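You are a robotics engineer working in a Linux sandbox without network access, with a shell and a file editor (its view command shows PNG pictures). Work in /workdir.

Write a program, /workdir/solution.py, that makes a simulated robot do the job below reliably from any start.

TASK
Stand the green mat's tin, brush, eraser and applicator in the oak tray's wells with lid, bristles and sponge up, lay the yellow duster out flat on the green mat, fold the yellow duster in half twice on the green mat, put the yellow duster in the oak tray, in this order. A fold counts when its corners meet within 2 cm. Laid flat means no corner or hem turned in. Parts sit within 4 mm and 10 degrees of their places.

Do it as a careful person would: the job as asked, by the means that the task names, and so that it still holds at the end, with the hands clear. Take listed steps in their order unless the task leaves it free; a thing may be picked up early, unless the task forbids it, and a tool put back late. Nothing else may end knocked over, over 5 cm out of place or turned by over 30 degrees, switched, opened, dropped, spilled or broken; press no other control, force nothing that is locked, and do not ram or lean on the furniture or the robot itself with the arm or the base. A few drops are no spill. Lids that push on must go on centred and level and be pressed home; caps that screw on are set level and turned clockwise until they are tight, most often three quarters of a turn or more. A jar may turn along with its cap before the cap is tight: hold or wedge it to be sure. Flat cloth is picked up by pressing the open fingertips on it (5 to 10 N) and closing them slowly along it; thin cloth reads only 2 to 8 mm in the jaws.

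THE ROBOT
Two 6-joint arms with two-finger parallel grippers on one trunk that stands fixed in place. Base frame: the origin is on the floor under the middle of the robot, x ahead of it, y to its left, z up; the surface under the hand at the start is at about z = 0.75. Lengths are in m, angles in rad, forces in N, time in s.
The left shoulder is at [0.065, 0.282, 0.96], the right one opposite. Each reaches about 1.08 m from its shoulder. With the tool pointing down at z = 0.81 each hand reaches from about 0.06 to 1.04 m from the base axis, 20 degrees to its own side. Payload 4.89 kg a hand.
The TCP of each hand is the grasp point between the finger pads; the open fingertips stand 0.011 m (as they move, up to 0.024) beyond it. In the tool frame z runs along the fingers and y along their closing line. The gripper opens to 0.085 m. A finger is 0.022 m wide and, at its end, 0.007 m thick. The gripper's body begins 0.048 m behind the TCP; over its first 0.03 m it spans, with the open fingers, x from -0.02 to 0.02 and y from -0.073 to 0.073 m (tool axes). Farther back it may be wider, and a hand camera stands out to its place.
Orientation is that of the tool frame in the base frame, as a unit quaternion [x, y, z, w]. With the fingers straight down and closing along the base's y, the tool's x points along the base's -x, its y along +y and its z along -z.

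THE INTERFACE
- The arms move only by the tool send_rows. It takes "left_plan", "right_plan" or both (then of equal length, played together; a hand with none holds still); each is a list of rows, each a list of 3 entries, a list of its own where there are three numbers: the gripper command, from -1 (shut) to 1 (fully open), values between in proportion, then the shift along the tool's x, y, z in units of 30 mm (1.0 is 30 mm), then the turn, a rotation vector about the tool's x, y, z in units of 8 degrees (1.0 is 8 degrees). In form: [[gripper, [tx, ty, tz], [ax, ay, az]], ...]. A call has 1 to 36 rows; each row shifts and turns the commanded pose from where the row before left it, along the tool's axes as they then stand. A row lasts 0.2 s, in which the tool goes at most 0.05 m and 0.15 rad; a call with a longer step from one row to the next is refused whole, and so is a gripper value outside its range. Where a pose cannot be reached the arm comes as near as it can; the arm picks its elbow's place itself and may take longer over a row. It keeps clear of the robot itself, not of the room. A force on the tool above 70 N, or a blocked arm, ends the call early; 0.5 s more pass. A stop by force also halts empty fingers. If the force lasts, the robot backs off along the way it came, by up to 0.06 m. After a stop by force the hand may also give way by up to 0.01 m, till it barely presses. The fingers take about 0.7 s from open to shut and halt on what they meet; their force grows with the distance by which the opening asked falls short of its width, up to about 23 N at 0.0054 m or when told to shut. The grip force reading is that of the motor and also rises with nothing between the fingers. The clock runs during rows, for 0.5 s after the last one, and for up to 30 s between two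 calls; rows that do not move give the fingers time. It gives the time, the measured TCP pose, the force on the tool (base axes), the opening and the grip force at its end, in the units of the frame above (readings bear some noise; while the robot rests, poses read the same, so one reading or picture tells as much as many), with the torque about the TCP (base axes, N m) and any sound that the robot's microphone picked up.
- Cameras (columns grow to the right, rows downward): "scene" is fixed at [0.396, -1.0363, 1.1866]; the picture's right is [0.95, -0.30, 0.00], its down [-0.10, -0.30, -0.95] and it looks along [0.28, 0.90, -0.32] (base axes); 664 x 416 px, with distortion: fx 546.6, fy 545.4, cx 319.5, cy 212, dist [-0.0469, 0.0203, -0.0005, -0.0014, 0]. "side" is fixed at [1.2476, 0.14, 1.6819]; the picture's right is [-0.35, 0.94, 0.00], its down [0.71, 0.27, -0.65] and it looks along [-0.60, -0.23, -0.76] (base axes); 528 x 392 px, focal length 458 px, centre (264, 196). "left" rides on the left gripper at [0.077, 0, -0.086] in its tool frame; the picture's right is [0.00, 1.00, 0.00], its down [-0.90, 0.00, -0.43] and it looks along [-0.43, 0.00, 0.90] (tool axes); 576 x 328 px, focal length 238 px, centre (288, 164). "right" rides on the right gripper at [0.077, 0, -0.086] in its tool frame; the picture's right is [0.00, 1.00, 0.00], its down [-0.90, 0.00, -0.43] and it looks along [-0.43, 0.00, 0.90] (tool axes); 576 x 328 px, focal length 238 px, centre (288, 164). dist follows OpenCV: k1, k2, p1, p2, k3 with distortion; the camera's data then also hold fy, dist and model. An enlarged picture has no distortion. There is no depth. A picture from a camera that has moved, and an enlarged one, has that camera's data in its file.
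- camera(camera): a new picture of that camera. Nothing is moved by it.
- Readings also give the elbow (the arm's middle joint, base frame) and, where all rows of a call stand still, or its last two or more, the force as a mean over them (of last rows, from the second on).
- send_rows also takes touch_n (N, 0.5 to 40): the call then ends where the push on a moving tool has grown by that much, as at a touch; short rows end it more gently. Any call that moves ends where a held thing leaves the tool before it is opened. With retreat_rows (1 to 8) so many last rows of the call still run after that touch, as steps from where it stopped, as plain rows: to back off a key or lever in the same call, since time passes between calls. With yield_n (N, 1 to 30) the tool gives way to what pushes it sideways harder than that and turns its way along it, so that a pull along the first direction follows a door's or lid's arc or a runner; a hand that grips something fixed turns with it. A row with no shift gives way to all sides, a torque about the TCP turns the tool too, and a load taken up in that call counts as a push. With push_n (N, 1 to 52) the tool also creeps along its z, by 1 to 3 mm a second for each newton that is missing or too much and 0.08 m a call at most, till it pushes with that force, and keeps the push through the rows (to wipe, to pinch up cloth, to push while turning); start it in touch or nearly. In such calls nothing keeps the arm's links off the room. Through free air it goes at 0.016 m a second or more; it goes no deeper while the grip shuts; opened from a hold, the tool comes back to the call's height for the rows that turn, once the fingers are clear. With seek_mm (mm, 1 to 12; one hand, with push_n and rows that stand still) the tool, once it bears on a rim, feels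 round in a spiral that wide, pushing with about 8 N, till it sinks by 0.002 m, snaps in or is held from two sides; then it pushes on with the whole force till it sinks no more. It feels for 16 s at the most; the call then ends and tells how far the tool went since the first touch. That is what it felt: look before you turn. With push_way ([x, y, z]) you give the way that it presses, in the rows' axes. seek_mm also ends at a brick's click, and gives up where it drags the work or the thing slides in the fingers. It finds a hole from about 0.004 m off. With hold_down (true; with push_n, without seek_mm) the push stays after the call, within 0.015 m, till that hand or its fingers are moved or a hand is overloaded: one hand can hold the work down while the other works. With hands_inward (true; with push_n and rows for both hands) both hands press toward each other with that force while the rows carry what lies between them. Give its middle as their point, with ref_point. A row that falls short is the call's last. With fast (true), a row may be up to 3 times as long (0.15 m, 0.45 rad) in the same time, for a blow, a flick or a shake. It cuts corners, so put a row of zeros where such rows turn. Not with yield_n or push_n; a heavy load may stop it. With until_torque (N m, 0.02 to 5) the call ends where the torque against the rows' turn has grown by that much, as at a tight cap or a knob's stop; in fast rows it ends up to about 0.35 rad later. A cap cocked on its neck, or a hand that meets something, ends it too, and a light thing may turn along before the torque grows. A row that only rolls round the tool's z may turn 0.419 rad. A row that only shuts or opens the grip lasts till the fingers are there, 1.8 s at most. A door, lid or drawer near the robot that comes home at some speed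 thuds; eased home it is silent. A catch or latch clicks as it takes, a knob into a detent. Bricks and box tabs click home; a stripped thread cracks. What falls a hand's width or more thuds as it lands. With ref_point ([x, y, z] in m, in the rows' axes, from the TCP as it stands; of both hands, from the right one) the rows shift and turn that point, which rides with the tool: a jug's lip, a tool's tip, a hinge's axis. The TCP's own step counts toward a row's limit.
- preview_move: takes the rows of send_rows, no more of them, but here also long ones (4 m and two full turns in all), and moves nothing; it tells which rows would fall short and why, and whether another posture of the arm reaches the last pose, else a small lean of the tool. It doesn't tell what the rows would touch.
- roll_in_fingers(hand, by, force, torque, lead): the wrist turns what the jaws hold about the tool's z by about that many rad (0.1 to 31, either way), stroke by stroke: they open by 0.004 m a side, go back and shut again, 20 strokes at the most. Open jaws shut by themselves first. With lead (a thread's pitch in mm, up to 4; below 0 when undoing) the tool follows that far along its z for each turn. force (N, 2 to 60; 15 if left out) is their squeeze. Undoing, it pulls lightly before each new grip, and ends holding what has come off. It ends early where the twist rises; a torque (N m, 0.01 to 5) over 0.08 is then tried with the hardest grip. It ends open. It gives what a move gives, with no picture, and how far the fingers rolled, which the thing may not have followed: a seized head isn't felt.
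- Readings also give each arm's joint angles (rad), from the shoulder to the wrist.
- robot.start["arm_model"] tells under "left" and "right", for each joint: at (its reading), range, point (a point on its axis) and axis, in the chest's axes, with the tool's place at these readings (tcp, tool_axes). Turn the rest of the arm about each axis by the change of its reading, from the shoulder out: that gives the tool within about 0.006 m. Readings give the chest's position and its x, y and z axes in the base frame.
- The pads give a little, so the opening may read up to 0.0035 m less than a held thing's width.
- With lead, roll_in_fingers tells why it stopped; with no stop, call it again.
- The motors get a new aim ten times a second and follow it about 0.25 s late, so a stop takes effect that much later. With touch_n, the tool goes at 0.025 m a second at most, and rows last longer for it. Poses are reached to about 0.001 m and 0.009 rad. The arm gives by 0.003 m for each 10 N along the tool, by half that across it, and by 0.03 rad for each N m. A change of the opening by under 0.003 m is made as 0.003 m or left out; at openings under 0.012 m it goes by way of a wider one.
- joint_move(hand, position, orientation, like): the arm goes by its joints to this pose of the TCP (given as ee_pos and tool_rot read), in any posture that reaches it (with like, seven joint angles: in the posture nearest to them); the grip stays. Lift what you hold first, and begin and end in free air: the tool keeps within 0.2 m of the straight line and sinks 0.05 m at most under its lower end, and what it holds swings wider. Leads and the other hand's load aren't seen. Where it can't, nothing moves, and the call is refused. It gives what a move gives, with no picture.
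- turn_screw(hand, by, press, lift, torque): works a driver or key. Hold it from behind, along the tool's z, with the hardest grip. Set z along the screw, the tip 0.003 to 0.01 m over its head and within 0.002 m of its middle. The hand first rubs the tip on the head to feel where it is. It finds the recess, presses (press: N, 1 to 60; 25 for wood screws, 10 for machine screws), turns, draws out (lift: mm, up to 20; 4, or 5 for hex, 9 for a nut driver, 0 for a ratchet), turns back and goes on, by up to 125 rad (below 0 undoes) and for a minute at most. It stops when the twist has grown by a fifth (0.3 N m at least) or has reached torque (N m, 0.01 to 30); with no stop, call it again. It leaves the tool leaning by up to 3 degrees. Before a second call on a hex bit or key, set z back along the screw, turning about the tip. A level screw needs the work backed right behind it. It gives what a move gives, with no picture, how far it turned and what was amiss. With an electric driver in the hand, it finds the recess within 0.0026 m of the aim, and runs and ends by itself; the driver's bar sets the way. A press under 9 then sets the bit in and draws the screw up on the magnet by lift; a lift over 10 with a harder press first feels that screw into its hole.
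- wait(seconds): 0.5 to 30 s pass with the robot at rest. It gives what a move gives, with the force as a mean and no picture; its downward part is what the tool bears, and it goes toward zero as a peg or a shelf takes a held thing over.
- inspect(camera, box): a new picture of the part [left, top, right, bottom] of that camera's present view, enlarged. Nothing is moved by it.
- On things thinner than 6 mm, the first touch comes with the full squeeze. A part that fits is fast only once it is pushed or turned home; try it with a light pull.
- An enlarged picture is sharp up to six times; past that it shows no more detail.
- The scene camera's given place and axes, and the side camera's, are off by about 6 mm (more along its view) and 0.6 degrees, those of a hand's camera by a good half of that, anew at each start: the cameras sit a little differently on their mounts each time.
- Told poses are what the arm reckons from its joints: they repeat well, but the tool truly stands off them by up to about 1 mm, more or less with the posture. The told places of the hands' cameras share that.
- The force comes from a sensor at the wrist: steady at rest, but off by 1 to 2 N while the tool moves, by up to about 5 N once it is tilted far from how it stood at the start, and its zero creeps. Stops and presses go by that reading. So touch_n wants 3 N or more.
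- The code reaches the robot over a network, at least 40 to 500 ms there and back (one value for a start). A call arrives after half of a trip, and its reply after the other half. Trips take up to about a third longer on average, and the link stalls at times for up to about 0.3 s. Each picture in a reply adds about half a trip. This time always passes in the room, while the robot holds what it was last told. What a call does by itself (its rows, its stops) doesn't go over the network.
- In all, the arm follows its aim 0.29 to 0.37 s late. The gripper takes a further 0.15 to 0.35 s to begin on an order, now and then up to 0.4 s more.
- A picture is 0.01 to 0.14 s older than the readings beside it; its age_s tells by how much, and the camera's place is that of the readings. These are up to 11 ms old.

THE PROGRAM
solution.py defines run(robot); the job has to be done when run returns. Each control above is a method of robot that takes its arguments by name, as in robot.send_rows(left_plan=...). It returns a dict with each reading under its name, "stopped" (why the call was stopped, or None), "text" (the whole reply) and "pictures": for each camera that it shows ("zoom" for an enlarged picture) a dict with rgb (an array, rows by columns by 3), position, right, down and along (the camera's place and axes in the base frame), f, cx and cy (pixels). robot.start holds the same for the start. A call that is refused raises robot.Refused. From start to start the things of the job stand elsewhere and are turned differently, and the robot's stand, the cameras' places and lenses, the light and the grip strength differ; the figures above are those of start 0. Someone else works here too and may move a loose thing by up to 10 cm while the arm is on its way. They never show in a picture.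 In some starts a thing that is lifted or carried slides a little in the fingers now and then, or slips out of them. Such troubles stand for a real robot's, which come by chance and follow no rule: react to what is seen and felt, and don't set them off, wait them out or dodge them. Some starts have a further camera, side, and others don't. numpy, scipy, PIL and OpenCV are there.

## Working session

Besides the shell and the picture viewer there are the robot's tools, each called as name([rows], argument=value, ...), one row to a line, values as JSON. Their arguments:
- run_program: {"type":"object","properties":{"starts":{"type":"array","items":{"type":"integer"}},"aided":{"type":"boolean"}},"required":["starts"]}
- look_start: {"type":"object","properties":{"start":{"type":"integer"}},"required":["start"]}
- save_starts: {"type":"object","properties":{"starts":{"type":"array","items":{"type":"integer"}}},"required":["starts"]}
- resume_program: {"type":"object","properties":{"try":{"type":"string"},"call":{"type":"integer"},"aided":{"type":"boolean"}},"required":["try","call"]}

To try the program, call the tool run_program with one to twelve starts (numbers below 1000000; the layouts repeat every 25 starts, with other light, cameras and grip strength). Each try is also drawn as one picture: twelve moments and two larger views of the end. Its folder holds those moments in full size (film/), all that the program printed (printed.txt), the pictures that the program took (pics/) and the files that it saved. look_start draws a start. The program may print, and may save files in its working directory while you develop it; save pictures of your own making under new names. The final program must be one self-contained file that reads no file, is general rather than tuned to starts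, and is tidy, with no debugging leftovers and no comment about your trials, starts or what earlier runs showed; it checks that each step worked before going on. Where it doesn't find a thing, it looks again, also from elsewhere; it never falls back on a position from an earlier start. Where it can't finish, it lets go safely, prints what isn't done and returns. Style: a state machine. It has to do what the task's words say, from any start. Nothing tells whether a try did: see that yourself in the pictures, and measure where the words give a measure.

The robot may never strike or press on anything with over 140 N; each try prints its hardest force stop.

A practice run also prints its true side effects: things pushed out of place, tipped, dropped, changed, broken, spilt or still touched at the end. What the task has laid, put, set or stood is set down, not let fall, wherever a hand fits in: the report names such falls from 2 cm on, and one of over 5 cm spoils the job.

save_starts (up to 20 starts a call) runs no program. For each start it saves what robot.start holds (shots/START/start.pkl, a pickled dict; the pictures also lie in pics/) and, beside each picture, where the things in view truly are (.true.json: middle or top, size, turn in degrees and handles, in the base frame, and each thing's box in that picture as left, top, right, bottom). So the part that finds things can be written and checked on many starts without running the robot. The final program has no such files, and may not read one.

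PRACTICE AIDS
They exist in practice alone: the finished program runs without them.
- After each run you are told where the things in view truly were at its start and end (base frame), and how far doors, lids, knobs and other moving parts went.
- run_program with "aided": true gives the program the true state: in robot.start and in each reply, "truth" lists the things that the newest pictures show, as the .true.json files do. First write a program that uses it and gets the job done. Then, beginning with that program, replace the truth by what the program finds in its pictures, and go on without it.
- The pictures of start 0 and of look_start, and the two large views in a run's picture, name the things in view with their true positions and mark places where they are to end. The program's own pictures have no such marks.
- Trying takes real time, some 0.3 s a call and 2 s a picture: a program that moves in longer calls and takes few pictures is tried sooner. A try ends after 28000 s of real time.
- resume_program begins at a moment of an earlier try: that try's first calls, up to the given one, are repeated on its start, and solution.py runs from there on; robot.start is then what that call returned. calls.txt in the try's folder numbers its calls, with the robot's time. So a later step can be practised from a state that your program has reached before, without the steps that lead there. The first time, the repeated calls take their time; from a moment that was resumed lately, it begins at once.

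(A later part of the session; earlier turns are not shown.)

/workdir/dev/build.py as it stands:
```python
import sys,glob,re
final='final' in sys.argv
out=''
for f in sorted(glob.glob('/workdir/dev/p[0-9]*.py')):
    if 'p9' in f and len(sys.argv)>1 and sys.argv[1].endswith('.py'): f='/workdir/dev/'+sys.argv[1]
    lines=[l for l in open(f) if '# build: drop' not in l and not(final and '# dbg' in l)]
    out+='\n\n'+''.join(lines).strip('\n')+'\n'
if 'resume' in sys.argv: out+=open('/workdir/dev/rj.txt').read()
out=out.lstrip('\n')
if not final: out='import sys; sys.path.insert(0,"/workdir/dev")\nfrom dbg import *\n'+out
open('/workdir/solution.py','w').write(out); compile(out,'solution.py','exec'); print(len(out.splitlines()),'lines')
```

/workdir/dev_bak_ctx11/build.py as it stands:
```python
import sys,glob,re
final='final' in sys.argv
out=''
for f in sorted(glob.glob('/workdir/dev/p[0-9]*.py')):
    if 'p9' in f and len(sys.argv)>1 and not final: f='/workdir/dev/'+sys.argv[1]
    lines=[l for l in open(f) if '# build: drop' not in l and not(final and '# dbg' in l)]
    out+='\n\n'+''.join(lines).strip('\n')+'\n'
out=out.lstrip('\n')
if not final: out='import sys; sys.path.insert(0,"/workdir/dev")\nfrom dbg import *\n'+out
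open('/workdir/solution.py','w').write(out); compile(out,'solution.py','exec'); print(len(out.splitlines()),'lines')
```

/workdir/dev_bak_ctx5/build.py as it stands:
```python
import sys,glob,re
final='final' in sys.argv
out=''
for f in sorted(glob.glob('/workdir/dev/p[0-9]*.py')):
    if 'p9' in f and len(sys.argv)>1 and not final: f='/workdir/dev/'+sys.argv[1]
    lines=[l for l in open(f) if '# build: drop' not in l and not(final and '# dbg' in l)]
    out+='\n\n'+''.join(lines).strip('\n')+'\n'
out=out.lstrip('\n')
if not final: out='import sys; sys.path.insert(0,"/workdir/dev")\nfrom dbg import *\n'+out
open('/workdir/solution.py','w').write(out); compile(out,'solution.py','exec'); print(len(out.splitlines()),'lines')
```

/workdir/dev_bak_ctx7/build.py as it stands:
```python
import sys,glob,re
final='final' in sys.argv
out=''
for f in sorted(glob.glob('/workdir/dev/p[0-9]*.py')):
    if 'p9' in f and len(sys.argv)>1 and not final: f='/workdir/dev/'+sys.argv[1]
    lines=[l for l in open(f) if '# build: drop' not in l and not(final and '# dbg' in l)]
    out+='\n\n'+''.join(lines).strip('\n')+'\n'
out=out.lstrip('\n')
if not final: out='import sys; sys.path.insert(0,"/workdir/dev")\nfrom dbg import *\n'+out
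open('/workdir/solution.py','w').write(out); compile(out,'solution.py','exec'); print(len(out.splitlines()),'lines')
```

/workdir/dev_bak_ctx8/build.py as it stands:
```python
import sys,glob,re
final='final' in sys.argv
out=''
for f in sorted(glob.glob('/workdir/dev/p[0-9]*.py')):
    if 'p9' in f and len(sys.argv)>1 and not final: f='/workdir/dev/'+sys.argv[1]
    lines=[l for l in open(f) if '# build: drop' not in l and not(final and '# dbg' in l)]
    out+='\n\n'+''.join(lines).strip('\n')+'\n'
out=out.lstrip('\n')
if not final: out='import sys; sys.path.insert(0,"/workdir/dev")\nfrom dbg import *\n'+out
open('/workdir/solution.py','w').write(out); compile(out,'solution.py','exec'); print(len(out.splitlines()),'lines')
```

run_program(starts=[103,104,123,101,100,120], aided=true)

```text
start 103: the program ran to its end; ended at 54 s after 15 calls; force stops 0; side effects: none; picture: runs/085_start103/film.png
truly, at the start (base frame, m): red dubbin tin middle [0.692, 0.165, 0.773], turned -90.0 degrees; goat-hair buffing brush middle [0.69, 0.087, 0.779], turned -4.0 degrees; sponge-tipped applicator middle [0.692, -0.042, 0.794], turned -90.0 degrees; suede eraser middle [0.709, 0.012, 0.781], turned -175.0 degrees; yellow duster middle [0.755, 0.303, 0.766], its own corners [[0.657, 0.342, 0.751], [0.661, 0.261, 0.758], [0.848, 0.306, 0.751], [0.777, 0.405, 0.751]], 29% lying open; green mat top [0.85, -0.26, 0.759], turned 180.0 degrees; oak tray top [0.958, 0.075, 0.765], turned 180.0 degrees; steel applicator holder middle [0.692, -0.042, 0.766], turned -90.0 degrees; black polish dauber middle [0.962, 0.48, 0.764], turned 10.0 degrees; canvas white lid middle [0.95, 0.36, 0.764], turned -105.0 degrees; canvas white tin middle [0.95, 0.36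, 0.758], turned -105.0 degrees; green mat middle [0.85, -0.14, 0.754], turned -90.0 degrees; white-bristled dauber middle [0.963, 0.54, 0.764], turned 5.0 degrees
truly, at the end (base frame, m): red dubbin tin middle [0.692, 0.165, 0.773], turned -90.0 degrees; goat-hair buffing brush middle [0.69, 0.087, 0.779], turned -4.0 degrees; sponge-tipped applicator middle [0.692, -0.042, 0.794], turned -90.0 degrees; suede eraser middle [0.709, 0.012, 0.781], turned -175.0 degrees; yellow duster middle [0.755, 0.303, 0.766], its own corners [[0.657, 0.342, 0.751], [0.661, 0.261, 0.758], [0.848, 0.306, 0.751], [0.777, 0.405, 0.751]], 29% lying open; green mat top [0.85, -0.26, 0.759], turned 180.0 degrees; oak tray top [0.958, 0.075, 0.765], turned 180.0 degrees; steel applicator holder middle [0.692, -0.042, 0.766], turned -90.0 degrees; green mat middle [0.85, -0.14, 0.754], turned -90.0 degrees; oak valet tray middle [0.912, 0.075, 0.774], turned -90.0 degrees; beige rag middle [0.792, -0.619, 0.767], its own corners [[0.803, -0.625, 0.753], [0.875, -0.666, 0.753], [0.724, -0.722, 0.757], [0.72, -0.579, 0.753]], 38% lying open

start 104: the program ran to its end; ended at 56 s after 15 calls; force stops 0; side effects: none; picture: runs/085_start104/film.png
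truly, at the start (base frame, m): red dubbin tin middle [0.698, 0.041, 0.773], turned -107.0 degrees; goat-hair buffing brush middle [0.69, -0.063, 0.779], turned -4.0 degrees; sponge-tipped applicator middle [0.692, -0.192, 0.794], turned -90.0 degrees; suede eraser middle [0.657, -0.116, 0.781], turned -102.0 degrees; yellow duster middle [0.744, 0.194, 0.766], its own corners [[0.623, 0.215, 0.757], [0.657, 0.143, 0.761], [0.831, 0.201, 0.751], [0.744, 0.295, 0.751]], 29% lying open; green mat top [0.85, -0.41, 0.759], turned 180.0 degrees; oak tray top [0.958, -0.075, 0.765], turned 180.0 degrees; steel applicator holder middle [0.692, -0.192, 0.766], turned -90.0 degrees; green mat middle [0.85, -0.29, 0.754], turned -90.0 degrees
truly, at the end (base frame, m): red dubbin tin middle [0.698, 0.041, 0.773], turned -107.0 degrees; goat-hair buffing brush middle [0.69, -0.063, 0.779], turned -4.0 degrees; sponge-tipped applicator middle [0.692, -0.192, 0.794], turned -90.0 degrees; suede eraser middle [0.657, -0.116, 0.781], turned -102.0 degrees; yellow duster middle [0.744, 0.194, 0.766], its own corners [[0.623, 0.215, 0.757], [0.657, 0.143, 0.761], [0.831, 0.201, 0.751], [0.744, 0.295, 0.751]], 29% lying open; green mat top [0.85, -0.41, 0.759], turned 180.0 degrees; oak tray top [0.958, -0.075, 0.765], turned 180.0 degrees; steel applicator holder middle [0.692, -0.192, 0.766], turned -90.0 degrees; green mat middle [0.85, -0.29, 0.754], turned -90.0 degrees; oak valet tray middle [0.912, -0.075, 0.774], turned -90.0 degrees; brown carton right bottom flap middle [0.77, -0.065, 0.57], turned to -0.0 degrees (shut 90.0, open 0.0); brown carton back bottom flap middle [0.766, -0.03, 0.577], turned to 0.0 degrees (shut 90.0, open 0.0); beige rag middle [0.792,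 -0.769, 0.767], its own corners [[0.803, -0.775, 0.753], [0.875, -0.816, 0.753], [0.724, -0.872, 0.757], [0.72, -0.729, 0.753]], 38% lying open
truly, parts that move: brown carton right bottom flap turns from 90 (shut) to 0 (open) degrees: -0 at the start, -0 to -0 on the way, -0 at the end; brown carton back bottom flap turns from 90 (shut) to 0 (open) degrees: 0 at the start, 0 to 0 on the way, 0 at the end

start 123: the program ran to its end; ended at 53 s after 15 calls; force stops 0; side effects: none; picture: runs/085_start123/film.png
truly, at the start (base frame, m): red dubbin tin middle [0.592, 0.015, 0.773], turned -90.0 degrees; goat-hair buffing brush middle [0.598, -0.08, 0.779], turned -70.0 degrees; sponge-tipped applicator middle [0.592, -0.192, 0.794], turned -90.0 degrees; suede eraser middle [0.531, -0.118, 0.781], turned -61.0 degrees; yellow duster middle [0.622, 0.151, 0.767], its own corners [[0.537, 0.183, 0.751], [0.53, 0.105, 0.759], [0.717, 0.154, 0.751], [0.619, 0.238, 0.751]], 26% lying open; green mat top [0.75, -0.41, 0.759], turned -180.0 degrees; oak tray top [0.858, -0.075, 0.765], turned -180.0 degrees; steel applicator holder middle [0.592, -0.192, 0.766], turned -90.0 degrees; green mat middle [0.75, -0.29, 0.754], turned -90.0 degrees; canvas white lid middle [0.85, 0.21, 0.764], turned -105.0 degrees; canvas white tin middle [0.85, 0.21, 0.758], turned -105.0 degrees; black polish lid middle [0.86, 0.11, 0.764], turned -80.0 degrees; black polish tin middle [0.86, 0.11, 0.758], turned -80.0 degrees; black polish dauber middle [0.862, 0.33, 0.764], turned 10.0 degrees
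truly, at the end (base frame, m): red dubbin tin middle [0.592, 0.015, 0.773], turned -90.0 degrees; goat-hair buffing brush middle [0.598, -0.08, 0.779], turned -70.0 degrees; sponge-tipped applicator middle [0.592, -0.192, 0.794], turned -90.0 degrees; suede eraser middle [0.531, -0.118, 0.781], turned -61.0 degrees; yellow duster middle [0.622, 0.151, 0.767], its own corners [[0.537, 0.183, 0.751], [0.53, 0.105, 0.759], [0.717, 0.154, 0.751], [0.619, 0.238, 0.751]], 26% lying open; green mat top [0.75, -0.41, 0.759], turned -180.0 degrees; oak tray top [0.858, -0.075, 0.765], turned -180.0 degrees; steel applicator holder middle [0.592, -0.192, 0.766], turned -90.0 degrees; green mat middle [0.75, -0.29, 0.754], turned -90.0 degrees; oak valet tray middle [0.812, -0.075, 0.774], turned -90.0 degrees; beige rag middle [0.692, -0.769, 0.767], its own corners [[0.703, -0.775, 0.753], [0.775, -0.816, 0.753], [0.625, -0.871, 0.757], [0.62, -0.729, 0.753]], 38% lying open

start 101: the program ran to its end; ended at 53 s after 15 calls; force stops 0; side effects: none; picture: runs/085_start101/film.png
truly, at the start (base frame, m): red dubbin tin middle [0.709, 0.241, 0.773], turned -167.0 degrees; goat-hair buffing brush middle [0.67, 0.138, 0.779], turned -46.0 degrees; sponge-tipped applicator middle [0.692, 0.008, 0.794], turned -90.0 degrees; suede eraser middle [0.641, 0.055, 0.781], turned 1.0 degrees; yellow duster middle [0.73, 0.434, 0.765], its own corners [[0.626, 0.467, 0.751], [0.628, 0.387, 0.76], [0.809, 0.44, 0.751], [0.78, 0.547, 0.753]], 33% lying open; green mat top [0.85, -0.21, 0.759], turned 180.0 degrees; oak tray top [0.958, 0.125, 0.765], turned 180.0 degrees; steel applicator holder middle [0.692, 0.008, 0.766], turned -90.0 degrees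; green mat middle [0.85, -0.09, 0.754], turned -90.0 degrees; canvas white lid middle [0.95, 0.41, 0.764], turned -105.0 degrees; canvas white tin middle [0.95, 0.41, 0.758], turned -105.0 degrees; black polish dauber middle [0.962, 0.53, 0.764], turned 10.0 degrees; black polish lid middle [0.96, 0.31, 0.764], turned -80.0 degrees
truly, at the end (base frame, m): red dubbin tin middle [0.709, 0.241, 0.773], turned -167.0 degrees; goat-hair buffing brush middle [0.67, 0.138, 0.779], turned -46.0 degrees; sponge-tipped applicator middle [0.692, 0.008, 0.794], turned -90.0 degrees; suede eraser middle [0.641, 0.055, 0.781], turned 1.0 degrees; yellow duster middle [0.73, 0.434, 0.765], its own corners [[0.626, 0.467, 0.751], [0.628, 0.387, 0.76], [0.809, 0.44, 0.751], [0.78, 0.547, 0.753]], 33% lying open; green mat top [0.85, -0.21, 0.759], turned 180.0 degrees; oak tray top [0.958, 0.125, 0.765], turned 180.0 degrees; steel applicator holder middle [0.692, 0.008, 0.766], turned -90.0 degrees; green mat middle [0.85, -0.09, 0.754], turned -90.0 degrees; oak valet tray middle [0.912, 0.125, 0.774], turned -90.0 degrees; brown carton right bottom flap middle [0.77, 0.135, 0.57], turned to -0.0 degrees (shut 90.0, open 0.0); brown carton back bottom flap middle [0.766, 0.17, 0.577], turned to 0.0 degrees (shut 90.0, open 0.0); beige rag middle [0.792, -0.569, 0.767], its own corners [[0.803, -0.575, 0.753], [0.875, -0.616, 0.753], [0.724, -0.672, 0.757], [0.72, -0.529, 0.753]], 38% lying open
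truly, parts that move: brown carton right bottom flap turns from 90 (shut) to 0 (open) degrees: -0 at the start, -0 to -0 on the way, -0 at the end; brown carton back bottom flap turns from 90 (shut) to 0 (open) degrees: 0 at the start, 0 to 0 on the way, 0 at the end

start 100: the program ran to its end; ended at 55 s after 15 calls; force stops 0; side effects: none; picture: runs/085_start100/film.png
truly, at the start (base frame, m): red dubbin tin middle [0.521, 0.118, 0.773], turned 77.0 degrees; goat-hair buffing brush middle [0.54, 0.037, 0.779], turned -4.0 degrees; sponge-tipped applicator middle [0.542, -0.092, 0.794], turned -90.0 degrees; suede eraser middle [0.527, -0.018, 0.781], turned 10.0 degrees; yellow duster middle [0.605, 0.263, 0.768], its own corners [[0.503, 0.282, 0.759], [0.525, 0.203, 0.759], [0.692, 0.275, 0.751], [0.612, 0.379, 0.751]], 28% lying open; green mat top [0.7, -0.31, 0.759], turned -180.0 degrees; oak tray top [0.808, 0.025, 0.765], turned -180.0 degrees; steel applicator holder middle [0.542, -0.092, 0.766], turned -90.0 degrees; green mat middle [0.7, -0.19, 0.754], turned -90.0 degrees; canvas white lid middle [0.8, 0.31, 0.764], turned -105.0 degrees; canvas white tin middle [0.8, 0.31, 0.758], turned -105.0 degrees; black polish dauber middle [0.812, 0.43, 0.764], turned 10.0 degrees; black polish lid middle [0.81, 0.21, 0.764], turned -80.0 degrees; black polish tin middle [0.81, 0.21, 0.758], turned -80.0 degrees; white-bristled dauber middle [0.813, 0.49, 0.764], turned 5.0 degrees; oak valet tray middle [0.762, 0.025, 0.774], turned -90.0 degrees
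truly, at the end (base frame, m): red dubbin tin middle [0.521, 0.118, 0.773], turned 77.0 degrees; goat-hair buffing brush middle [0.54, 0.037, 0.779], turned -4.0 degrees; sponge-tipped applicator middle [0.542, -0.092, 0.794], turned -90.0 degrees; suede eraser middle [0.527, -0.018, 0.781], turned 10.0 degrees; yellow duster middle [0.605, 0.263, 0.768], its own corners [[0.503, 0.282, 0.759], [0.525, 0.203, 0.759], [0.692, 0.275, 0.751], [0.612, 0.379, 0.751]], 28% lying open; green mat top [0.7, -0.31, 0.759], turned -180.0 degrees; oak tray top [0.808, 0.025, 0.765], turned -180.0 degrees; steel applicator holder middle [0.542, -0.092, 0.766], turned -90.0 degrees; green mat middle [0.7, -0.19, 0.754], turned -90.0 degrees; oak valet tray middle [0.762, 0.025, 0.774], turned -90.0 degrees; brown carton right bottom flap middle [0.62, 0.035, 0.57], turned to -0.0 degrees (shut 90.0, open 0.0); brown carton back bottom flap middle [0.616, 0.07, 0.577], turned to 0.0 degrees (shut 90.0, open 0.0); beige rag middle [0.642, -0.669, 0.767], its own corners [[0.653, -0.675, 0.753], [0.725, -0.716, 0.753], [0.575, -0.771, 0.757], [0.57, -0.629, 0.753]], 38% lying open
truly, parts that move: brown carton right bottom flap turns from 90 (shut) to 0 (open) degrees: -0 at the start, -0 to -0 on the way, -0 at the end; brown carton back bottom flap turns from 90 (shut) to 0 (open) degrees: 0 at the start, 0 to 0 on the way, 0 at the end

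start 120: the program crashed; ended at 0 s after 0 calls; force stops 0; side effects: none; picture: runs/085_start120/film.png
truly, at the start (base frame, m): red dubbin tin middle [0.654, 0.109, 0.773], turned -142.0 degrees; goat-hair buffing brush middle [0.611, -0.043, 0.779], turned -93.0 degrees; sponge-tipped applicator middle [0.642, -0.142, 0.794], turned -90.0 degrees; suede eraser middle [0.589, -0.167, 0.781], turned -71.0 degrees; yellow duster middle [0.697, 0.272, 0.767], its own corners [[0.594, 0.292, 0.767], [0.609, 0.218, 0.76], [0.791, 0.275, 0.751], [0.755, 0.376, 0.759]], 28% lying open; green mat top [0.8, -0.36, 0.759], turned 180.0 degrees; oak tray top [0.908, -0.025, 0.765], turned 180.0 degrees; black polish dauber middle [0.912, 0.38, 0.764], turned 10.0 degrees; canvas white lid middle [0.9, 0.26, 0.764], turned -105.0 degrees; canvas white tin middle [0.9, 0.26, 0.758], turned -105.0 degrees; white-bristled dauber middle [0.913, 0.44, 0.764], turned 5.0 degrees; black polish lid middle [0.91, 0.16, 0.764], turned -80.0 degrees; black polish tin middle [0.91, 0.16, 0.758], turned -80.0 degrees; steel applicator holder middle [0.642, -0.142, 0.766], turned -90.0 degrees; neutral wax lid middle [1.01, 0.31, 0.764], turned -90.0 degrees; neutral wax tin middle [1.01, 0.31, 0.758], turned -90.0 degrees
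truly, at the end (base frame, m): red dubbin tin middle [0.654, 0.109, 0.773], turned -142.0 degrees; goat-hair buffing brush middle [0.611, -0.043, 0.779], turned -93.0 degrees; sponge-tipped applicator middle [0.642, -0.142, 0.794], turned -90.0 degrees; suede eraser middle [0.589, -0.167, 0.781], turned -71.0 degrees; yellow duster middle [0.697, 0.272, 0.767], its own corners [[0.594, 0.292, 0.767], [0.609, 0.218, 0.76], [0.791, 0.275, 0.751], [0.755, 0.376, 0.759]], 28% lying open; green mat top [0.8, -0.36, 0.759], turned 180.0 degrees; oak tray top [0.908, -0.025, 0.765], turned 180.0 degrees; black polish dauber middle [0.912, 0.38, 0.764], turned 10.0 degrees; canvas white lid middle [0.9, 0.26, 0.764], turned -105.0 degrees; canvas white tin middle [0.9, 0.26, 0.758], turned -105.0 degrees; white-bristled dauber middle [0.913, 0.44, 0.764], turned 5.0 degrees; black polish lid middle [0.91, 0.16, 0.764], turned -80.0 degrees; black polish tin middle [0.91, 0.16, 0.758], turned -80.0 degrees; steel applicator holder middle [0.642, -0.142, 0.766], turned -90.0 degrees; neutral wax lid middle [1.01, 0.31, 0.764], turned -90.0 degrees; neutral wax tin middle [1.01, 0.31, 0.758], turned -90.0 degrees
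Traceback (most recent call last):
  File "solution.py", line 1724, in run
    m=next(t for t in robot.start['truth'] if 'mat' in t['name'] and 'centre' in t)['centre'][:2]
      ~~~~^^^^^^^^^^^^^^^^^^^^^^^^^^^^^^^^^^^^^^^^^^^^^^^^^^^^^^^^^^^^^^^^^^^^^^^^^
StopIteration
```

```bash
for f in /workdir/runs/085_*/notes.txt; do echo == $f; cut -c1-330 $f | grep -v -E " flag | clamp | down "; done
```

```text
== /workdir/runs/085_start100/notes.txt
0 t=0 084_start100 [0.7 -0.19]
9 t=33 swung
15 t=54 ALL OK
== /workdir/runs/085_start101/notes.txt
0 t=0 084_start101 [0.85 -0.09]
9 t=31 swung
15 t=52 ALL OK
== /workdir/runs/085_start103/notes.txt
0 t=0 084_start103 [0.85 -0.14]
9 t=33 swung
15 t=54 ALL OK
== /workdir/runs/085_start104/notes.txt
0 t=0 084_start104 [0.85 -0.29]
9 t=33 swung
15 t=56 ALL OK
== /workdir/runs/085_start123/notes.txt
0 t=0 084_start123 [0.75 -0.29]
9 t=31 swung
15 t=53 ALL OK
```

```bash
cd /workdir/dev && python3 build.py
```

```text
1919 lines
```

run_program(starts=[128,129,148,102,108,109,110,111,113,115,117,119], aided=true)

```text
start 128: the program ran to its end; ended at 1315 s after 544 calls; force stops 0; side effects: none; picture: runs/086_start128/film.png
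truly, at the start (base frame, m): red dubbin tin middle [0.692, 0.165, 0.773], turned -90.0 degrees; goat-hair buffing brush middle [0.69, 0.087, 0.779], turned -4.0 degrees; sponge-tipped applicator middle [0.692, -0.042, 0.794], turned -90.0 degrees; suede eraser middle [0.709, 0.012, 0.781], turned -175.0 degrees; yellow duster middle [0.755, 0.303, 0.766], its own corners [[0.657, 0.342, 0.751], [0.661, 0.261, 0.758], [0.848, 0.306, 0.751], [0.777, 0.405, 0.751]], 29% lying open; green mat top [0.85, -0.26, 0.759], turned 180.0 degrees; oak tray top [0.958, 0.075, 0.765], turned 180.0 degrees; steel applicator holder middle [0.692, -0.042, 0.766], turned -90.0 degrees; green mat middle [0.85, -0.14, 0.754], turned -90.0 degrees
truly, at the end (base frame, m): red dubbin tin middle [0.814, 0.14, 0.779], turned -70.0 degrees; goat-hair buffing brush middle [0.791, 0.037, 0.785], turned -90.0 degrees; sponge-tipped applicator middle [0.837, 0.002, 0.796], turned -49.0 degrees; suede eraser middle [0.836, 0.06, 0.787], turned 90.0 degrees; yellow duster middle [0.715, -0.209, 0.762], its own corners [[0.655, -0.285, 0.771], [0.651, -0.281, 0.77], [0.647, -0.282, 0.76], [0.651, -0.274, 0.76]], 26% lying open; green mat top [0.85, -0.26, 0.759], turned 180.0 degrees; oak tray top [0.958, 0.075, 0.765], turned -180.0 degrees
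truly, parts that move: brown carton back bottom flap turns from 90 (shut) to 0 (open) degrees: 0 at the start, 0 to 0 on the way, 0 at the end; brown carton right bottom flap turns from 90 (shut) to 0 (open) degrees: -0 at the start, -0 to -0 on the way, -0 at the end; brown carton front bottom flap turns from 90 (shut) to 0 (open) degrees: 0 at the start, 0 to 0 on the way, 0 at the end; brown carton left bottom flap turns from 90 (shut) to 0 (open) degrees: 0 at the start, 0 to 0 on the way, 0 at the end
Not done: the duster folded twice
Not done: the duster in the tray

start 129: the program ran to its end; ended at 1301 s after 595 calls; force stops 0; side effects: none; picture: runs/086_start129/film.png
truly, at the start (base frame, m): red dubbin tin middle [0.698, 0.041, 0.773], turned -107.0 degrees; goat-hair buffing brush middle [0.69, -0.063, 0.779], turned -4.0 degrees; sponge-tipped applicator middle [0.692, -0.192, 0.794], turned -90.0 degrees; suede eraser middle [0.657, -0.116, 0.781], turned -102.0 degrees; yellow duster middle [0.744, 0.194, 0.766], its own corners [[0.623, 0.215, 0.757], [0.657, 0.143, 0.761], [0.831, 0.201, 0.751], [0.744, 0.295, 0.751]], 29% lying open; green mat top [0.85, -0.41, 0.759], turned 180.0 degrees; oak tray top [0.958, -0.075, 0.765], turned 180.0 degrees; steel applicator holder middle [0.692, -0.192, 0.766], turned -90.0 degrees; green mat middle [0.85, -0.29, 0.754], turned -90.0 degrees
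truly, at the end (base frame, m): red dubbin tin middle [0.814, -0.01, 0.779], turned -80.0 degrees; goat-hair buffing brush middle [0.791, -0.113, 0.785], turned 90.0 degrees; sponge-tipped applicator middle [0.836, -0.148, 0.796], turned -110.0 degrees; suede eraser middle [0.836, -0.089, 0.787], turned -90.0 degrees; yellow duster middle [0.733, -0.372, 0.763], its own corners [[0.673, -0.444, 0.778], [0.684, -0.447, 0.76], [0.673, -0.448, 0.76], [0.671, -0.439, 0.775]], 26% lying open; green mat top [0.85, -0.41, 0.759], turned 180.0 degrees; oak tray top [0.958, -0.075, 0.765], turned 180.0 degrees
Not done: the duster folded twice
Not done: the duster in the tray

start 148: the program ran to its end; ended at 1255 s after 632 calls; force stops 0; side effects: none; picture: runs/086_start148/film.png
truly, at the start (base frame, m): red dubbin tin middle [0.592, 0.015, 0.773], turned -90.0 degrees; goat-hair buffing brush middle [0.598, -0.08, 0.779], turned -70.0 degrees; sponge-tipped applicator middle [0.592, -0.192, 0.794], turned -90.0 degrees; suede eraser middle [0.531, -0.118, 0.781], turned -61.0 degrees; yellow duster middle [0.622, 0.151, 0.767], its own corners [[0.537, 0.183, 0.751], [0.531, 0.104, 0.759], [0.717, 0.153, 0.751], [0.619, 0.238, 0.751]], 26% lying open; green mat top [0.75, -0.41, 0.759], turned 180.0 degrees; oak tray top [0.858, -0.075, 0.765], turned 180.0 degrees; green mat middle [0.75, -0.29, 0.754], turned -90.0 degrees; steel applicator holder middle [0.592, -0.192, 0.766], turned -90.0 degrees; oak valet tray middle [0.812, -0.075, 0.774], turned -90.0 degrees; canvas white lid middle [0.85, 0.21, 0.764], turned -105.0 degrees; canvas white tin middle [0.85, 0.21, 0.758], turned -105.0 degrees; black polish lid middle [0.86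, 0.11, 0.764], turned -80.0 degrees; black polish tin middle [0.86, 0.11, 0.758], turned -80.0 degrees
truly, at the end (base frame, m): red dubbin tin middle [0.715, -0.01, 0.779], turned -50.0 degrees; goat-hair buffing brush middle [0.692, -0.113, 0.785], turned -90.0 degrees; sponge-tipped applicator middle [0.736, -0.149, 0.796], turned -51.0 degrees; suede eraser middle [0.737, -0.089, 0.787], turned -90.0 degrees; yellow duster middle [0.69, -0.404, 0.761], its own corners [[0.844, -0.534, 0.76], [0.569, -0.566, 0.772], [0.542, -0.272, 0.774], [0.82, -0.253, 0.762]], 95% lying open; green mat top [0.75, -0.41, 0.759], turned 180.0 degrees; oak tray top [0.858, -0.075, 0.765], turned -180.0 degrees; steel applicator holder middle [0.592, -0.197, 0.766], turned -92.0 degrees
truly, parts that move: brown carton back bottom flap turns from 90 (shut) to 0 (open) degrees: 0 at the start, 0 to 0 on the way, 0 at the end; brown carton right bottom flap turns from 90 (shut) to 0 (open) degrees: -0 at the start, -0 to -0 on the way, -0 at the end; brown carton front bottom flap turns from 90 (shut) to 0 (open) degrees: 0 at the start, 0 to 0 on the way, 0 at the end; brown carton left bottom flap turns from 90 (shut) to 0 (open) degrees: 0 at the start, 0 to 0 on the way, 0 at the end
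stow: the eraser had to be stood level on the mat first
stow: it slipped out of the fingers
spread: the duster is not in the fingers
Not done: the duster laid flat
Not done: the duster folded twice
Not done: the duster in the tray

start 102: the program ran to its end; ended at 1261 s after 587 calls; force stops 0; side effects: none; picture: runs/086_start102/film.png
truly, at the start (base frame, m): red dubbin tin middle [0.689, 0.256, 0.773], turned -132.0 degrees; goat-hair buffing brush middle [0.689, 0.166, 0.779], turned 159.0 degrees; sponge-tipped applicator middle [0.692, 0.008, 0.794], turned -90.0 degrees; suede eraser middle [0.631, 0.068, 0.781], turned -128.0 degrees; yellow duster middle [0.746, 0.414, 0.765], its own corners [[0.633, 0.411, 0.751], [0.663, 0.341, 0.76], [0.825, 0.438, 0.751], [0.782, 0.528, 0.753]], 31% lying open; green mat top [0.85, -0.21, 0.759], turned 180.0 degrees; oak tray top [0.958, 0.125, 0.765], turned 180.0 degrees; steel applicator holder middle [0.692, 0.008, 0.766], turned -90.0 degrees
truly, at the end (base frame, m): red dubbin tin middle [0.814, 0.189, 0.779], turned -114.0 degrees; goat-hair buffing brush middle [0.792, 0.087, 0.785], turned 90.0 degrees; sponge-tipped applicator middle [0.836, 0.052, 0.796], turned -47.0 degrees; suede eraser middle [0.837, 0.11, 0.787], turned -90.0 degrees; yellow duster middle [0.688, -0.2, 0.763], its own corners [[0.66, -0.363, 0.76], [0.608, -0.084, 0.771], [0.705, -0.175, 0.766], [0.858, -0.272, 0.775]], 60% lying open; green mat top [0.85, -0.21, 0.759], turned 180.0 degrees; oak tray top [0.958, 0.125, 0.765], turned 180.0 degrees
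truly, parts that move: brown carton back bottom flap turns from 90 (shut) to 0 (open) degrees: 0 at the start, 0 to 0 on the way, 0 at the end; brown carton right bottom flap turns from 90 (shut) to 0 (open) degrees: -0 at the start, -0 to -0 on the way, -0 at the end; brown carton front bottom flap turns from 90 (shut) to 0 (open) degrees: 0 at the start, 0 to 0 on the way, 0 at the end; brown carton left bottom flap turns from 90 (shut) to 0 (open) degrees: 0 at the start, 0 to 0 on the way, 0 at the end
stow: the tin had to be stood level on the mat first
stow: the eraser had to be stood level on the mat first
check_fold: the duster does not lie as a folded square
spread: a hand was stopped: stopped in row 12 (right hand): the held thing left the tool; the commanded pose is now the measured one
fold: the strip's end did not come to lie straight
Not done: the duster laid flat
Not done: the duster folded twice
Not done: the duster in the tray

start 108: the program ran to its end; ended at 1256 s after 594 calls; force stops 0; side effects: none; picture: runs/086_start108/film.png
truly, at the start (base frame, m): red dubbin tin middle [0.559, 0.079, 0.773], turned -118.0 degrees; goat-hair buffing brush middle [0.572, -0.036, 0.779], turned -144.0 degrees; sponge-tipped applicator middle [0.592, -0.142, 0.794], turned -90.0 degrees; suede eraser middle [0.537, -0.202, 0.781], turned -55.0 degrees; yellow duster middle [0.632, 0.245, 0.766], its own corners [[0.56, 0.294, 0.751], [0.531, 0.218, 0.76], [0.722, 0.226, 0.751], [0.71, 0.33, 0.751]], 30% lying open; green mat top [0.75, -0.36, 0.759], turned 180.0 degrees; oak tray top [0.858, -0.025, 0.765], turned 180.0 degrees; steel applicator holder middle [0.592, -0.142, 0.766], turned -90.0 degrees; green mat middle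 [0.75, -0.24, 0.754], turned -90.0 degrees; oak valet tray middle [0.812, -0.025, 0.774], turned -90.0 degrees
truly, at the end (base frame, m): red dubbin tin middle [0.715, 0.039, 0.779], turned -80.0 degrees; goat-hair buffing brush middle [0.691, -0.063, 0.785], turned 90.0 degrees; sponge-tipped applicator middle [0.737, -0.099, 0.796], turned -50.0 degrees; suede eraser middle [0.737, -0.04, 0.787], turned -90.0 degrees; yellow duster middle [0.662, -0.415, 0.763], its own corners [[0.536, -0.257, 0.764], [0.611, -0.508, 0.777], [0.865, -0.47, 0.76], [0.623, -0.524, 0.759]], 50% lying open; green mat top [0.75, -0.36, 0.759], turned 180.0 degrees; oak tray top [0.859, -0.026, 0.765], turned 180.0 degrees
stow: the eraser had to be stood level on the mat first
stow: it slipped out of the fingers
spread: no two opposite corners of the duster could be taken
Not done: the duster laid flat
Not done: the duster folded twice
Not done: the duster in the tray

start 109: the program ran to its end; ended at 1241 s after 574 calls; force stops 0; side effects: none; picture: runs/086_start109/film.png
truly, at the start (base frame, m): red dubbin tin middle [0.602, 0.085, 0.773], turned 9.0 degrees; goat-hair buffing brush middle [0.602, -0.037, 0.779], turned -61.0 degrees; sponge-tipped applicator middle [0.592, -0.142, 0.794], turned -90.0 degrees; suede eraser middle [0.543, -0.204, 0.781], turned 139.0 degrees; yellow duster middle [0.626, 0.257, 0.768], its own corners [[0.529, 0.299, 0.751], [0.527, 0.218, 0.759], [0.711, 0.248, 0.751], [0.662, 0.363, 0.768]], 30% lying open; green mat top [0.75, -0.36, 0.759], turned 180.0 degrees; oak tray top [0.858, -0.025, 0.765], turned 180.0 degrees; black polish lid middle [0.86, 0.16, 0.764], turned -80.0 degrees; canvas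 white lid middle [0.85, 0.26, 0.764], turned -105.0 degrees; black polish tin middle [0.86, 0.16, 0.758], turned -80.0 degrees; canvas white tin middle [0.85, 0.26, 0.758], turned -105.0 degrees; oak valet tray middle [0.812, -0.025, 0.774], turned -90.0 degrees; steel applicator holder middle [0.592, -0.142, 0.766], turned -90.0 degrees; black polish dauber middle [0.862, 0.38, 0.764], turned 10.0 degrees; brown polish lid middle [0.95, 0.22, 0.764], turned -60.0 degrees; brown polish tin middle [0.95, 0.22, 0.758], turned -60.0 degrees
truly, at the end (base frame, m): red dubbin tin middle [0.714, 0.039, 0.779], turned 47.0 degrees; goat-hair buffing brush middle [0.692, -0.064, 0.785], turned -90.0 degrees; sponge-tipped applicator middle [0.736, -0.099, 0.796], turned -50.0 degrees; suede eraser middle [0.736, -0.039, 0.787], turned 90.0 degrees; yellow duster middle [0.858, -0.026, 0.768], its own corners [[0.924, -0.098, 0.781], [0.923, -0.096, 0.778], [0.925, -0.099, 0.768], [0.923, -0.096, 0.767]], 25% lying open; green mat top [0.75, -0.36, 0.759], turned -180.0 degrees; oak tray top [0.858, -0.025, 0.765], turned -180.0 degrees
truly, parts that move: brown carton front bottom flap turns from 90 (shut) to 0 (open) degrees: 0 at the start, 0 to 0 on the way, 0 at the end

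start 110: the program ran to its end; ended at 1304 s after 575 calls; force stops 0; side effects: none; picture: runs/086_start110/film.png
truly, at the start (base frame, m): red dubbin tin middle [0.66, 0.227, 0.773], turned -69.0 degrees; goat-hair buffing brush middle [0.69, 0.137, 0.779], turned -4.0 degrees; sponge-tipped applicator middle [0.692, 0.008, 0.794], turned -90.0 degrees; suede eraser middle [0.636, -0.053, 0.781], turned 119.0 degrees; yellow duster middle [0.75, 0.445, 0.768], its own corners [[0.659, 0.469, 0.751], [0.663, 0.389, 0.76], [0.833, 0.463, 0.751], [0.8, 0.552, 0.751]], 27% lying open; green mat top [0.85, -0.21, 0.759], turned 180.0 degrees; oak tray top [0.958, 0.125, 0.765], turned 180.0 degrees; steel applicator holder middle [0.692, 0.008, 0.766], turned -90.0 degrees
truly, at the end (base frame, m): red dubbin tin middle [0.814, 0.19, 0.779], turned -50.0 degrees; goat-hair buffing brush middle [0.791, 0.088, 0.785], turned -90.0 degrees; sponge-tipped applicator middle [0.836, 0.052, 0.796], turned -51.0 degrees; suede eraser middle [0.835, 0.111, 0.787], turned 90.0 degrees; yellow duster middle [0.957, 0.115, 0.769], its own corners [[1.033, 0.053, 0.772], [1.019, 0.05, 0.766], [1.021, 0.033, 0.766], [1.019, 0.036, 0.767]], 27% lying open; green mat top [0.85, -0.21, 0.759], turned -180.0 degrees; oak tray top [0.958, 0.125, 0.765], turned -180.0 degrees
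fold: the strip's end did not come to lie straight
spread: a hand was stopped: stopped in row 36 (left hand): the held thing left the tool; the commanded pose is now the measured one
Not done: the duster in the tray

start 111: the program ran to its end; ended at 1276 s after 623 calls; force stops 0; side effects: none; picture: runs/086_start111/film.png
truly, at the start (base frame, m): red dubbin tin middle [0.536, -0.215, 0.773], turned -155.0 degrees; goat-hair buffing brush middle [0.59, -0.013, 0.779], turned -4.0 degrees; sponge-tipped applicator middle [0.592, -0.142, 0.794], turned -90.0 degrees; suede eraser middle [0.587, 0.052, 0.781], turned 32.0 degrees; yellow duster middle [0.638, 0.219, 0.765], its own corners [[0.548, 0.226, 0.751], [0.552, 0.153, 0.759], [0.737, 0.234, 0.751], [0.616, 0.308, 0.751]], 33% lying open; green mat top [0.75, -0.36, 0.759], turned 180.0 degrees; oak tray top [0.858, -0.025, 0.765], turned 180.0 degrees; steel applicator holder middle [0.592, -0.142, 0.766], turned -90.0 degrees; green mat middle [0.75, -0.24, 0.754], turned -90.0 degrees; canvas white lid middle [0.85, 0.26, 0.764], turned -105.0 degrees; canvas white tin middle [0.85, 0.26, 0.758], turned -105.0 degrees; oak valet tray middle [0.812, -0.025, 0.774], turned -90.0 degrees
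truly, at the end (base frame, m): red dubbin tin middle [0.714, 0.038, 0.779], turned -153.0 degrees; goat-hair buffing brush middle [0.692, -0.063, 0.785], turned -90.0 degrees; sponge-tipped applicator middle [0.736, -0.098, 0.796], turned -50.0 degrees; suede eraser middle [0.736, -0.039, 0.787], turned -90.0 degrees; yellow duster middle [0.717, -0.387, 0.761], its own corners [[0.531, -0.301, 0.766], [0.789, -0.219, 0.769], [0.907, -0.475, 0.76], [0.645, -0.566, 0.773]], 95% lying open; green mat top [0.75, -0.36, 0.759], turned -180.0 degrees; oak tray top [0.858, -0.025, 0.765], turned -180.0 degrees
truly, parts that move: brown carton back bottom flap turns from 90 (shut) to 0 (open) degrees: 0 at the start, 0 to 0 on the way, 0 at the end; brown carton right bottom flap turns from 90 (shut) to 0 (open) degrees: -0 at the start, -0 to -0 on the way, -0 at the end; brown carton front bottom flap turns from 90 (shut) to 0 (open) degrees: 0 at the start, 0 to 0 on the way, 0 at the end; brown carton left bottom flap turns from 90 (shut) to 0 (open) degrees: 0 at the start, 0 to 0 on the way, 0 at the end
Not done: the duster laid flat
Not done: the duster folded twice
Not done: the duster in the tray

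start 113: the program ran to its end; ended at 1367 s after 603 calls; force stops 0; side effects: none; picture: runs/086_start113/film.png
truly, at the start (base frame, m): red dubbin tin middle [0.513, 0.155, 0.773], turned 53.0 degrees; goat-hair buffing brush middle [0.54, 0.037, 0.779], turned -4.0 degrees; sponge-tipped applicator middle [0.542, -0.092, 0.794], turned -90.0 degrees; suede eraser middle [0.485, -0.148, 0.781], turned -125.0 degrees; yellow duster middle [0.602, 0.3, 0.768], its own corners [[0.517, 0.341, 0.756], [0.508, 0.257, 0.759], [0.698, 0.309, 0.751], [0.612, 0.407, 0.751]], 27% lying open; green mat top [0.7, -0.31, 0.759], turned 180.0 degrees; oak tray top [0.808, 0.025, 0.765], turned 180.0 degrees; green mat middle [0.7, -0.19, 0.754], turned -90.0 degrees; canvas white lid middle [0.8, 0.31, 0.764], turned -105.0 degrees; black polish dauber middle [0.812, 0.43, 0.764], turned 10.0 degrees; canvas white tin middle [0.8, 0.31, 0.758], turned -105.0 degrees; steel applicator holder middle [0.542, -0.092, 0.766], turned -90.0 degrees; white-bristled dauber middle [0.813, 0.49, 0.764], turned 5.0 degrees; black polish lid middle [0.81, 0.21, 0.764], turned -80.0 degrees; black polish tin middle [0.81, 0.21, 0.758], turned -80.0 degrees; oak valet tray middle [0.762, 0.025, 0.774], turned -90.0 degrees
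truly, at the end (base frame, m): red dubbin tin middle [0.664, 0.09, 0.779], turned 113.0 degrees; goat-hair buffing brush middle [0.64, -0.013, 0.785], turned -90.0 degrees; sponge-tipped applicator middle [0.686, -0.048, 0.796], turned -48.0 degrees; suede eraser middle [0.686, 0.011, 0.787], turned -90.0 degrees; yellow duster middle [0.636, -0.315, 0.765], its own corners [[0.66, -0.517, 0.761], [0.774, -0.266, 0.764], [0.506, -0.157, 0.764], [0.72, -0.285, 0.759]], 52% lying open; green mat top [0.7, -0.31, 0.759], turned 180.0 degrees; oak tray top [0.808, 0.025, 0.765], turned -180.0 degrees
stow: the tin had to be stood level on the mat first
stow: the eraser had to be stood level on the mat first
Not done: the duster laid flat
Not done: the duster folded twice
Not done: the duster in the tray

start 115: the program ran to its end; ended at 1373 s after 716 calls; force stops 0; side effects: none; picture: runs/086_start115/film.png
truly, at the start (base frame, m): red dubbin tin middle [0.673, 0.205, 0.773], turned -96.0 degrees; goat-hair buffing brush middle [0.69, 0.087, 0.779], turned -4.0 degrees; sponge-tipped applicator middle [0.692, -0.042, 0.794], turned -90.0 degrees; suede eraser middle [0.677, 0.039, 0.781], turned 157.0 degrees; yellow duster middle [0.747, 0.348, 0.768], its own corners [[0.655, 0.389, 0.751], [0.658, 0.305, 0.762], [0.839, 0.332, 0.751], [0.763, 0.443, 0.751]], 27% lying open; green mat top [0.85, -0.26, 0.759], turned 180.0 degrees; oak tray top [0.958, 0.075, 0.765], turned 180.0 degrees; steel applicator holder middle [0.692, -0.042, 0.766], turned -90.0 degrees; green mat middle [0.85, -0.14, 0.754], turned -90.0 degrees
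truly, at the end (base frame, m): red dubbin tin middle [0.815, 0.139, 0.779], turned -135.0 degrees; goat-hair buffing brush middle [0.792, 0.036, 0.785], turned -90.0 degrees; sponge-tipped applicator middle [0.836, 0.001, 0.796], turned -50.0 degrees; suede eraser middle [0.837, 0.06, 0.787], turned 90.0 degrees; yellow duster middle [0.785, -0.262, 0.766], its own corners [[0.785, -0.457, 0.77], [0.889, -0.233, 0.77], [0.666, -0.104, 0.76], [0.908, -0.212, 0.76]], 42% lying open; green mat top [0.85, -0.26, 0.759], turned -180.0 degrees; oak tray top [0.958, 0.075, 0.765], turned -180.0 degrees
stow: the tin had to be stood level on the mat first
fold: the strip's end did not come to lie straight
Not done: the duster laid flat
Not done: the duster folded twice
Not done: the duster in the tray

start 117: the program ran to its end; ended at 1348 s after 697 calls; force stops 0; side effects: none; picture: runs/086_start117/film.png
truly, at the start (base frame, m): red dubbin tin middle [0.674, 0.238, 0.773], turned 155.0 degrees; goat-hair buffing brush middle [0.66, 0.089, 0.779], turned -147.0 degrees; sponge-tipped applicator middle [0.692, 0.008, 0.794], turned -90.0 degrees; suede eraser middle [0.641, -0.065, 0.781], turned 170.0 degrees; yellow duster middle [0.755, 0.397, 0.766], its own corners [[0.671, 0.43, 0.751], [0.65, 0.361, 0.759], [0.86, 0.364, 0.751], [0.814, 0.496, 0.758]], 33% lying open; green mat top [0.85, -0.21, 0.759], turned 180.0 degrees; oak tray top [0.958, 0.125, 0.765], turned 180.0 degrees; steel applicator holder middle [0.692, 0.008, 0.766], turned -90.0 degrees; black polish lid middle [0.96, 0.31, 0.764], turned -80.0 degrees; canvas white lid middle [0.95, 0.41, 0.764], turned -105.0 degrees; green mat middle [0.85, -0.09,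 0.754], turned -90.0 degrees; black polish tin middle [0.96, 0.31, 0.758], turned -80.0 degrees; canvas white tin middle [0.95, 0.41, 0.758], turned -105.0 degrees; oak valet tray middle [0.912, 0.125, 0.774], turned -90.0 degrees; black polish dauber middle [0.962, 0.53, 0.764], turned 10.0 degrees
truly, at the end (base frame, m): red dubbin tin middle [0.815, 0.188, 0.779], turned 176.0 degrees; goat-hair buffing brush middle [0.792, 0.085, 0.785], turned -90.0 degrees; sponge-tipped applicator middle [0.836, 0.05, 0.796], turned -50.0 degrees; suede eraser middle [0.837, 0.109, 0.787], turned 90.0 degrees; yellow duster middle [0.782, -0.207, 0.765], its own corners [[0.931, -0.166, 0.76], [0.661, -0.056, 0.767], [0.871, -0.142, 0.76], [0.802, -0.396, 0.766]], 54% lying open; green mat top [0.85, -0.21, 0.759], turned -180.0 degrees; oak tray top [0.958, 0.124, 0.765], turned -180.0 degrees
stow: it slipped out of the fingers
check_tray: the duster does not lie as a folded square
spread: the duster is not seen to hang from the hand
Not done: the duster laid flat
Not done: the duster folded twice
Not done: the duster in the tray

start 119: the program ran to its end; ended at 1263 s after 567 calls; force stops 0; side effects: none; picture: runs/086_start119/film.png
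truly, at the start (base frame, m): red dubbin tin middle [0.683, 0.107, 0.773], turned -95.0 degrees; goat-hair buffing brush middle [0.681, 0.037, 0.779], turned 11.0 degrees; sponge-tipped applicator middle [0.692, -0.042, 0.794], turned -90.0 degrees; suede eraser middle [0.621, 0.142, 0.772], turned 91.0 degrees; yellow duster middle [0.752, 0.378, 0.764], its own corners [[0.653, 0.383, 0.751], [0.654, 0.315, 0.758], [0.837, 0.398, 0.751], [0.808, 0.509, 0.751]], 37% lying open; green mat top [0.85, -0.26, 0.759], turned 180.0 degrees; oak tray top [0.958, 0.075, 0.765], turned 180.0 degrees; steel applicator holder middle [0.692, -0.042, 0.766], turned -90.0 degrees; canvas white lid middle [0.95, 0.36, 0.764], turned -105.0 degrees; black polish dauber middle [0.962, 0.48, 0.764], turned 10.0 degrees; canvas white tin middle [0.95, 0.36, 0.758], turned -105.0 degrees; white-bristled dauber middle [0.963, 0.54, 0.764], turned 5.0 degrees; green mat middle [0.85, -0.14, 0.754], turned -90.0 degrees; black polish lid middle [0.96, 0.26, 0.764], turned -80.0 degrees; black polish tin middle [0.96, 0.26, 0.758], turned -80.0 degrees
truly, at the end (base frame, m): red dubbin tin middle [0.814, 0.139, 0.779], turned -76.0 degrees; goat-hair buffing brush middle [0.791, 0.037, 0.785], turned -91.0 degrees; sponge-tipped applicator middle [0.836, 0.002, 0.796], turned -50.0 degrees; suede eraser middle [0.836, 0.061, 0.787], turned 90.0 degrees; yellow duster middle [0.744, -0.188, 0.762], its own corners [[0.672, -0.25, 0.76], [0.67, -0.251, 0.766], [0.674, -0.251, 0.766], [0.674, -0.255, 0.76]], 26% lying open; green mat top [0.85, -0.26, 0.759], turned 180.0 degrees; oak tray top [0.958, 0.075, 0.765], turned -180.0 degrees
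stow: the eraser had to be stood level on the mat first
Not done: the duster folded twice
Not done: the duster in the tray
```

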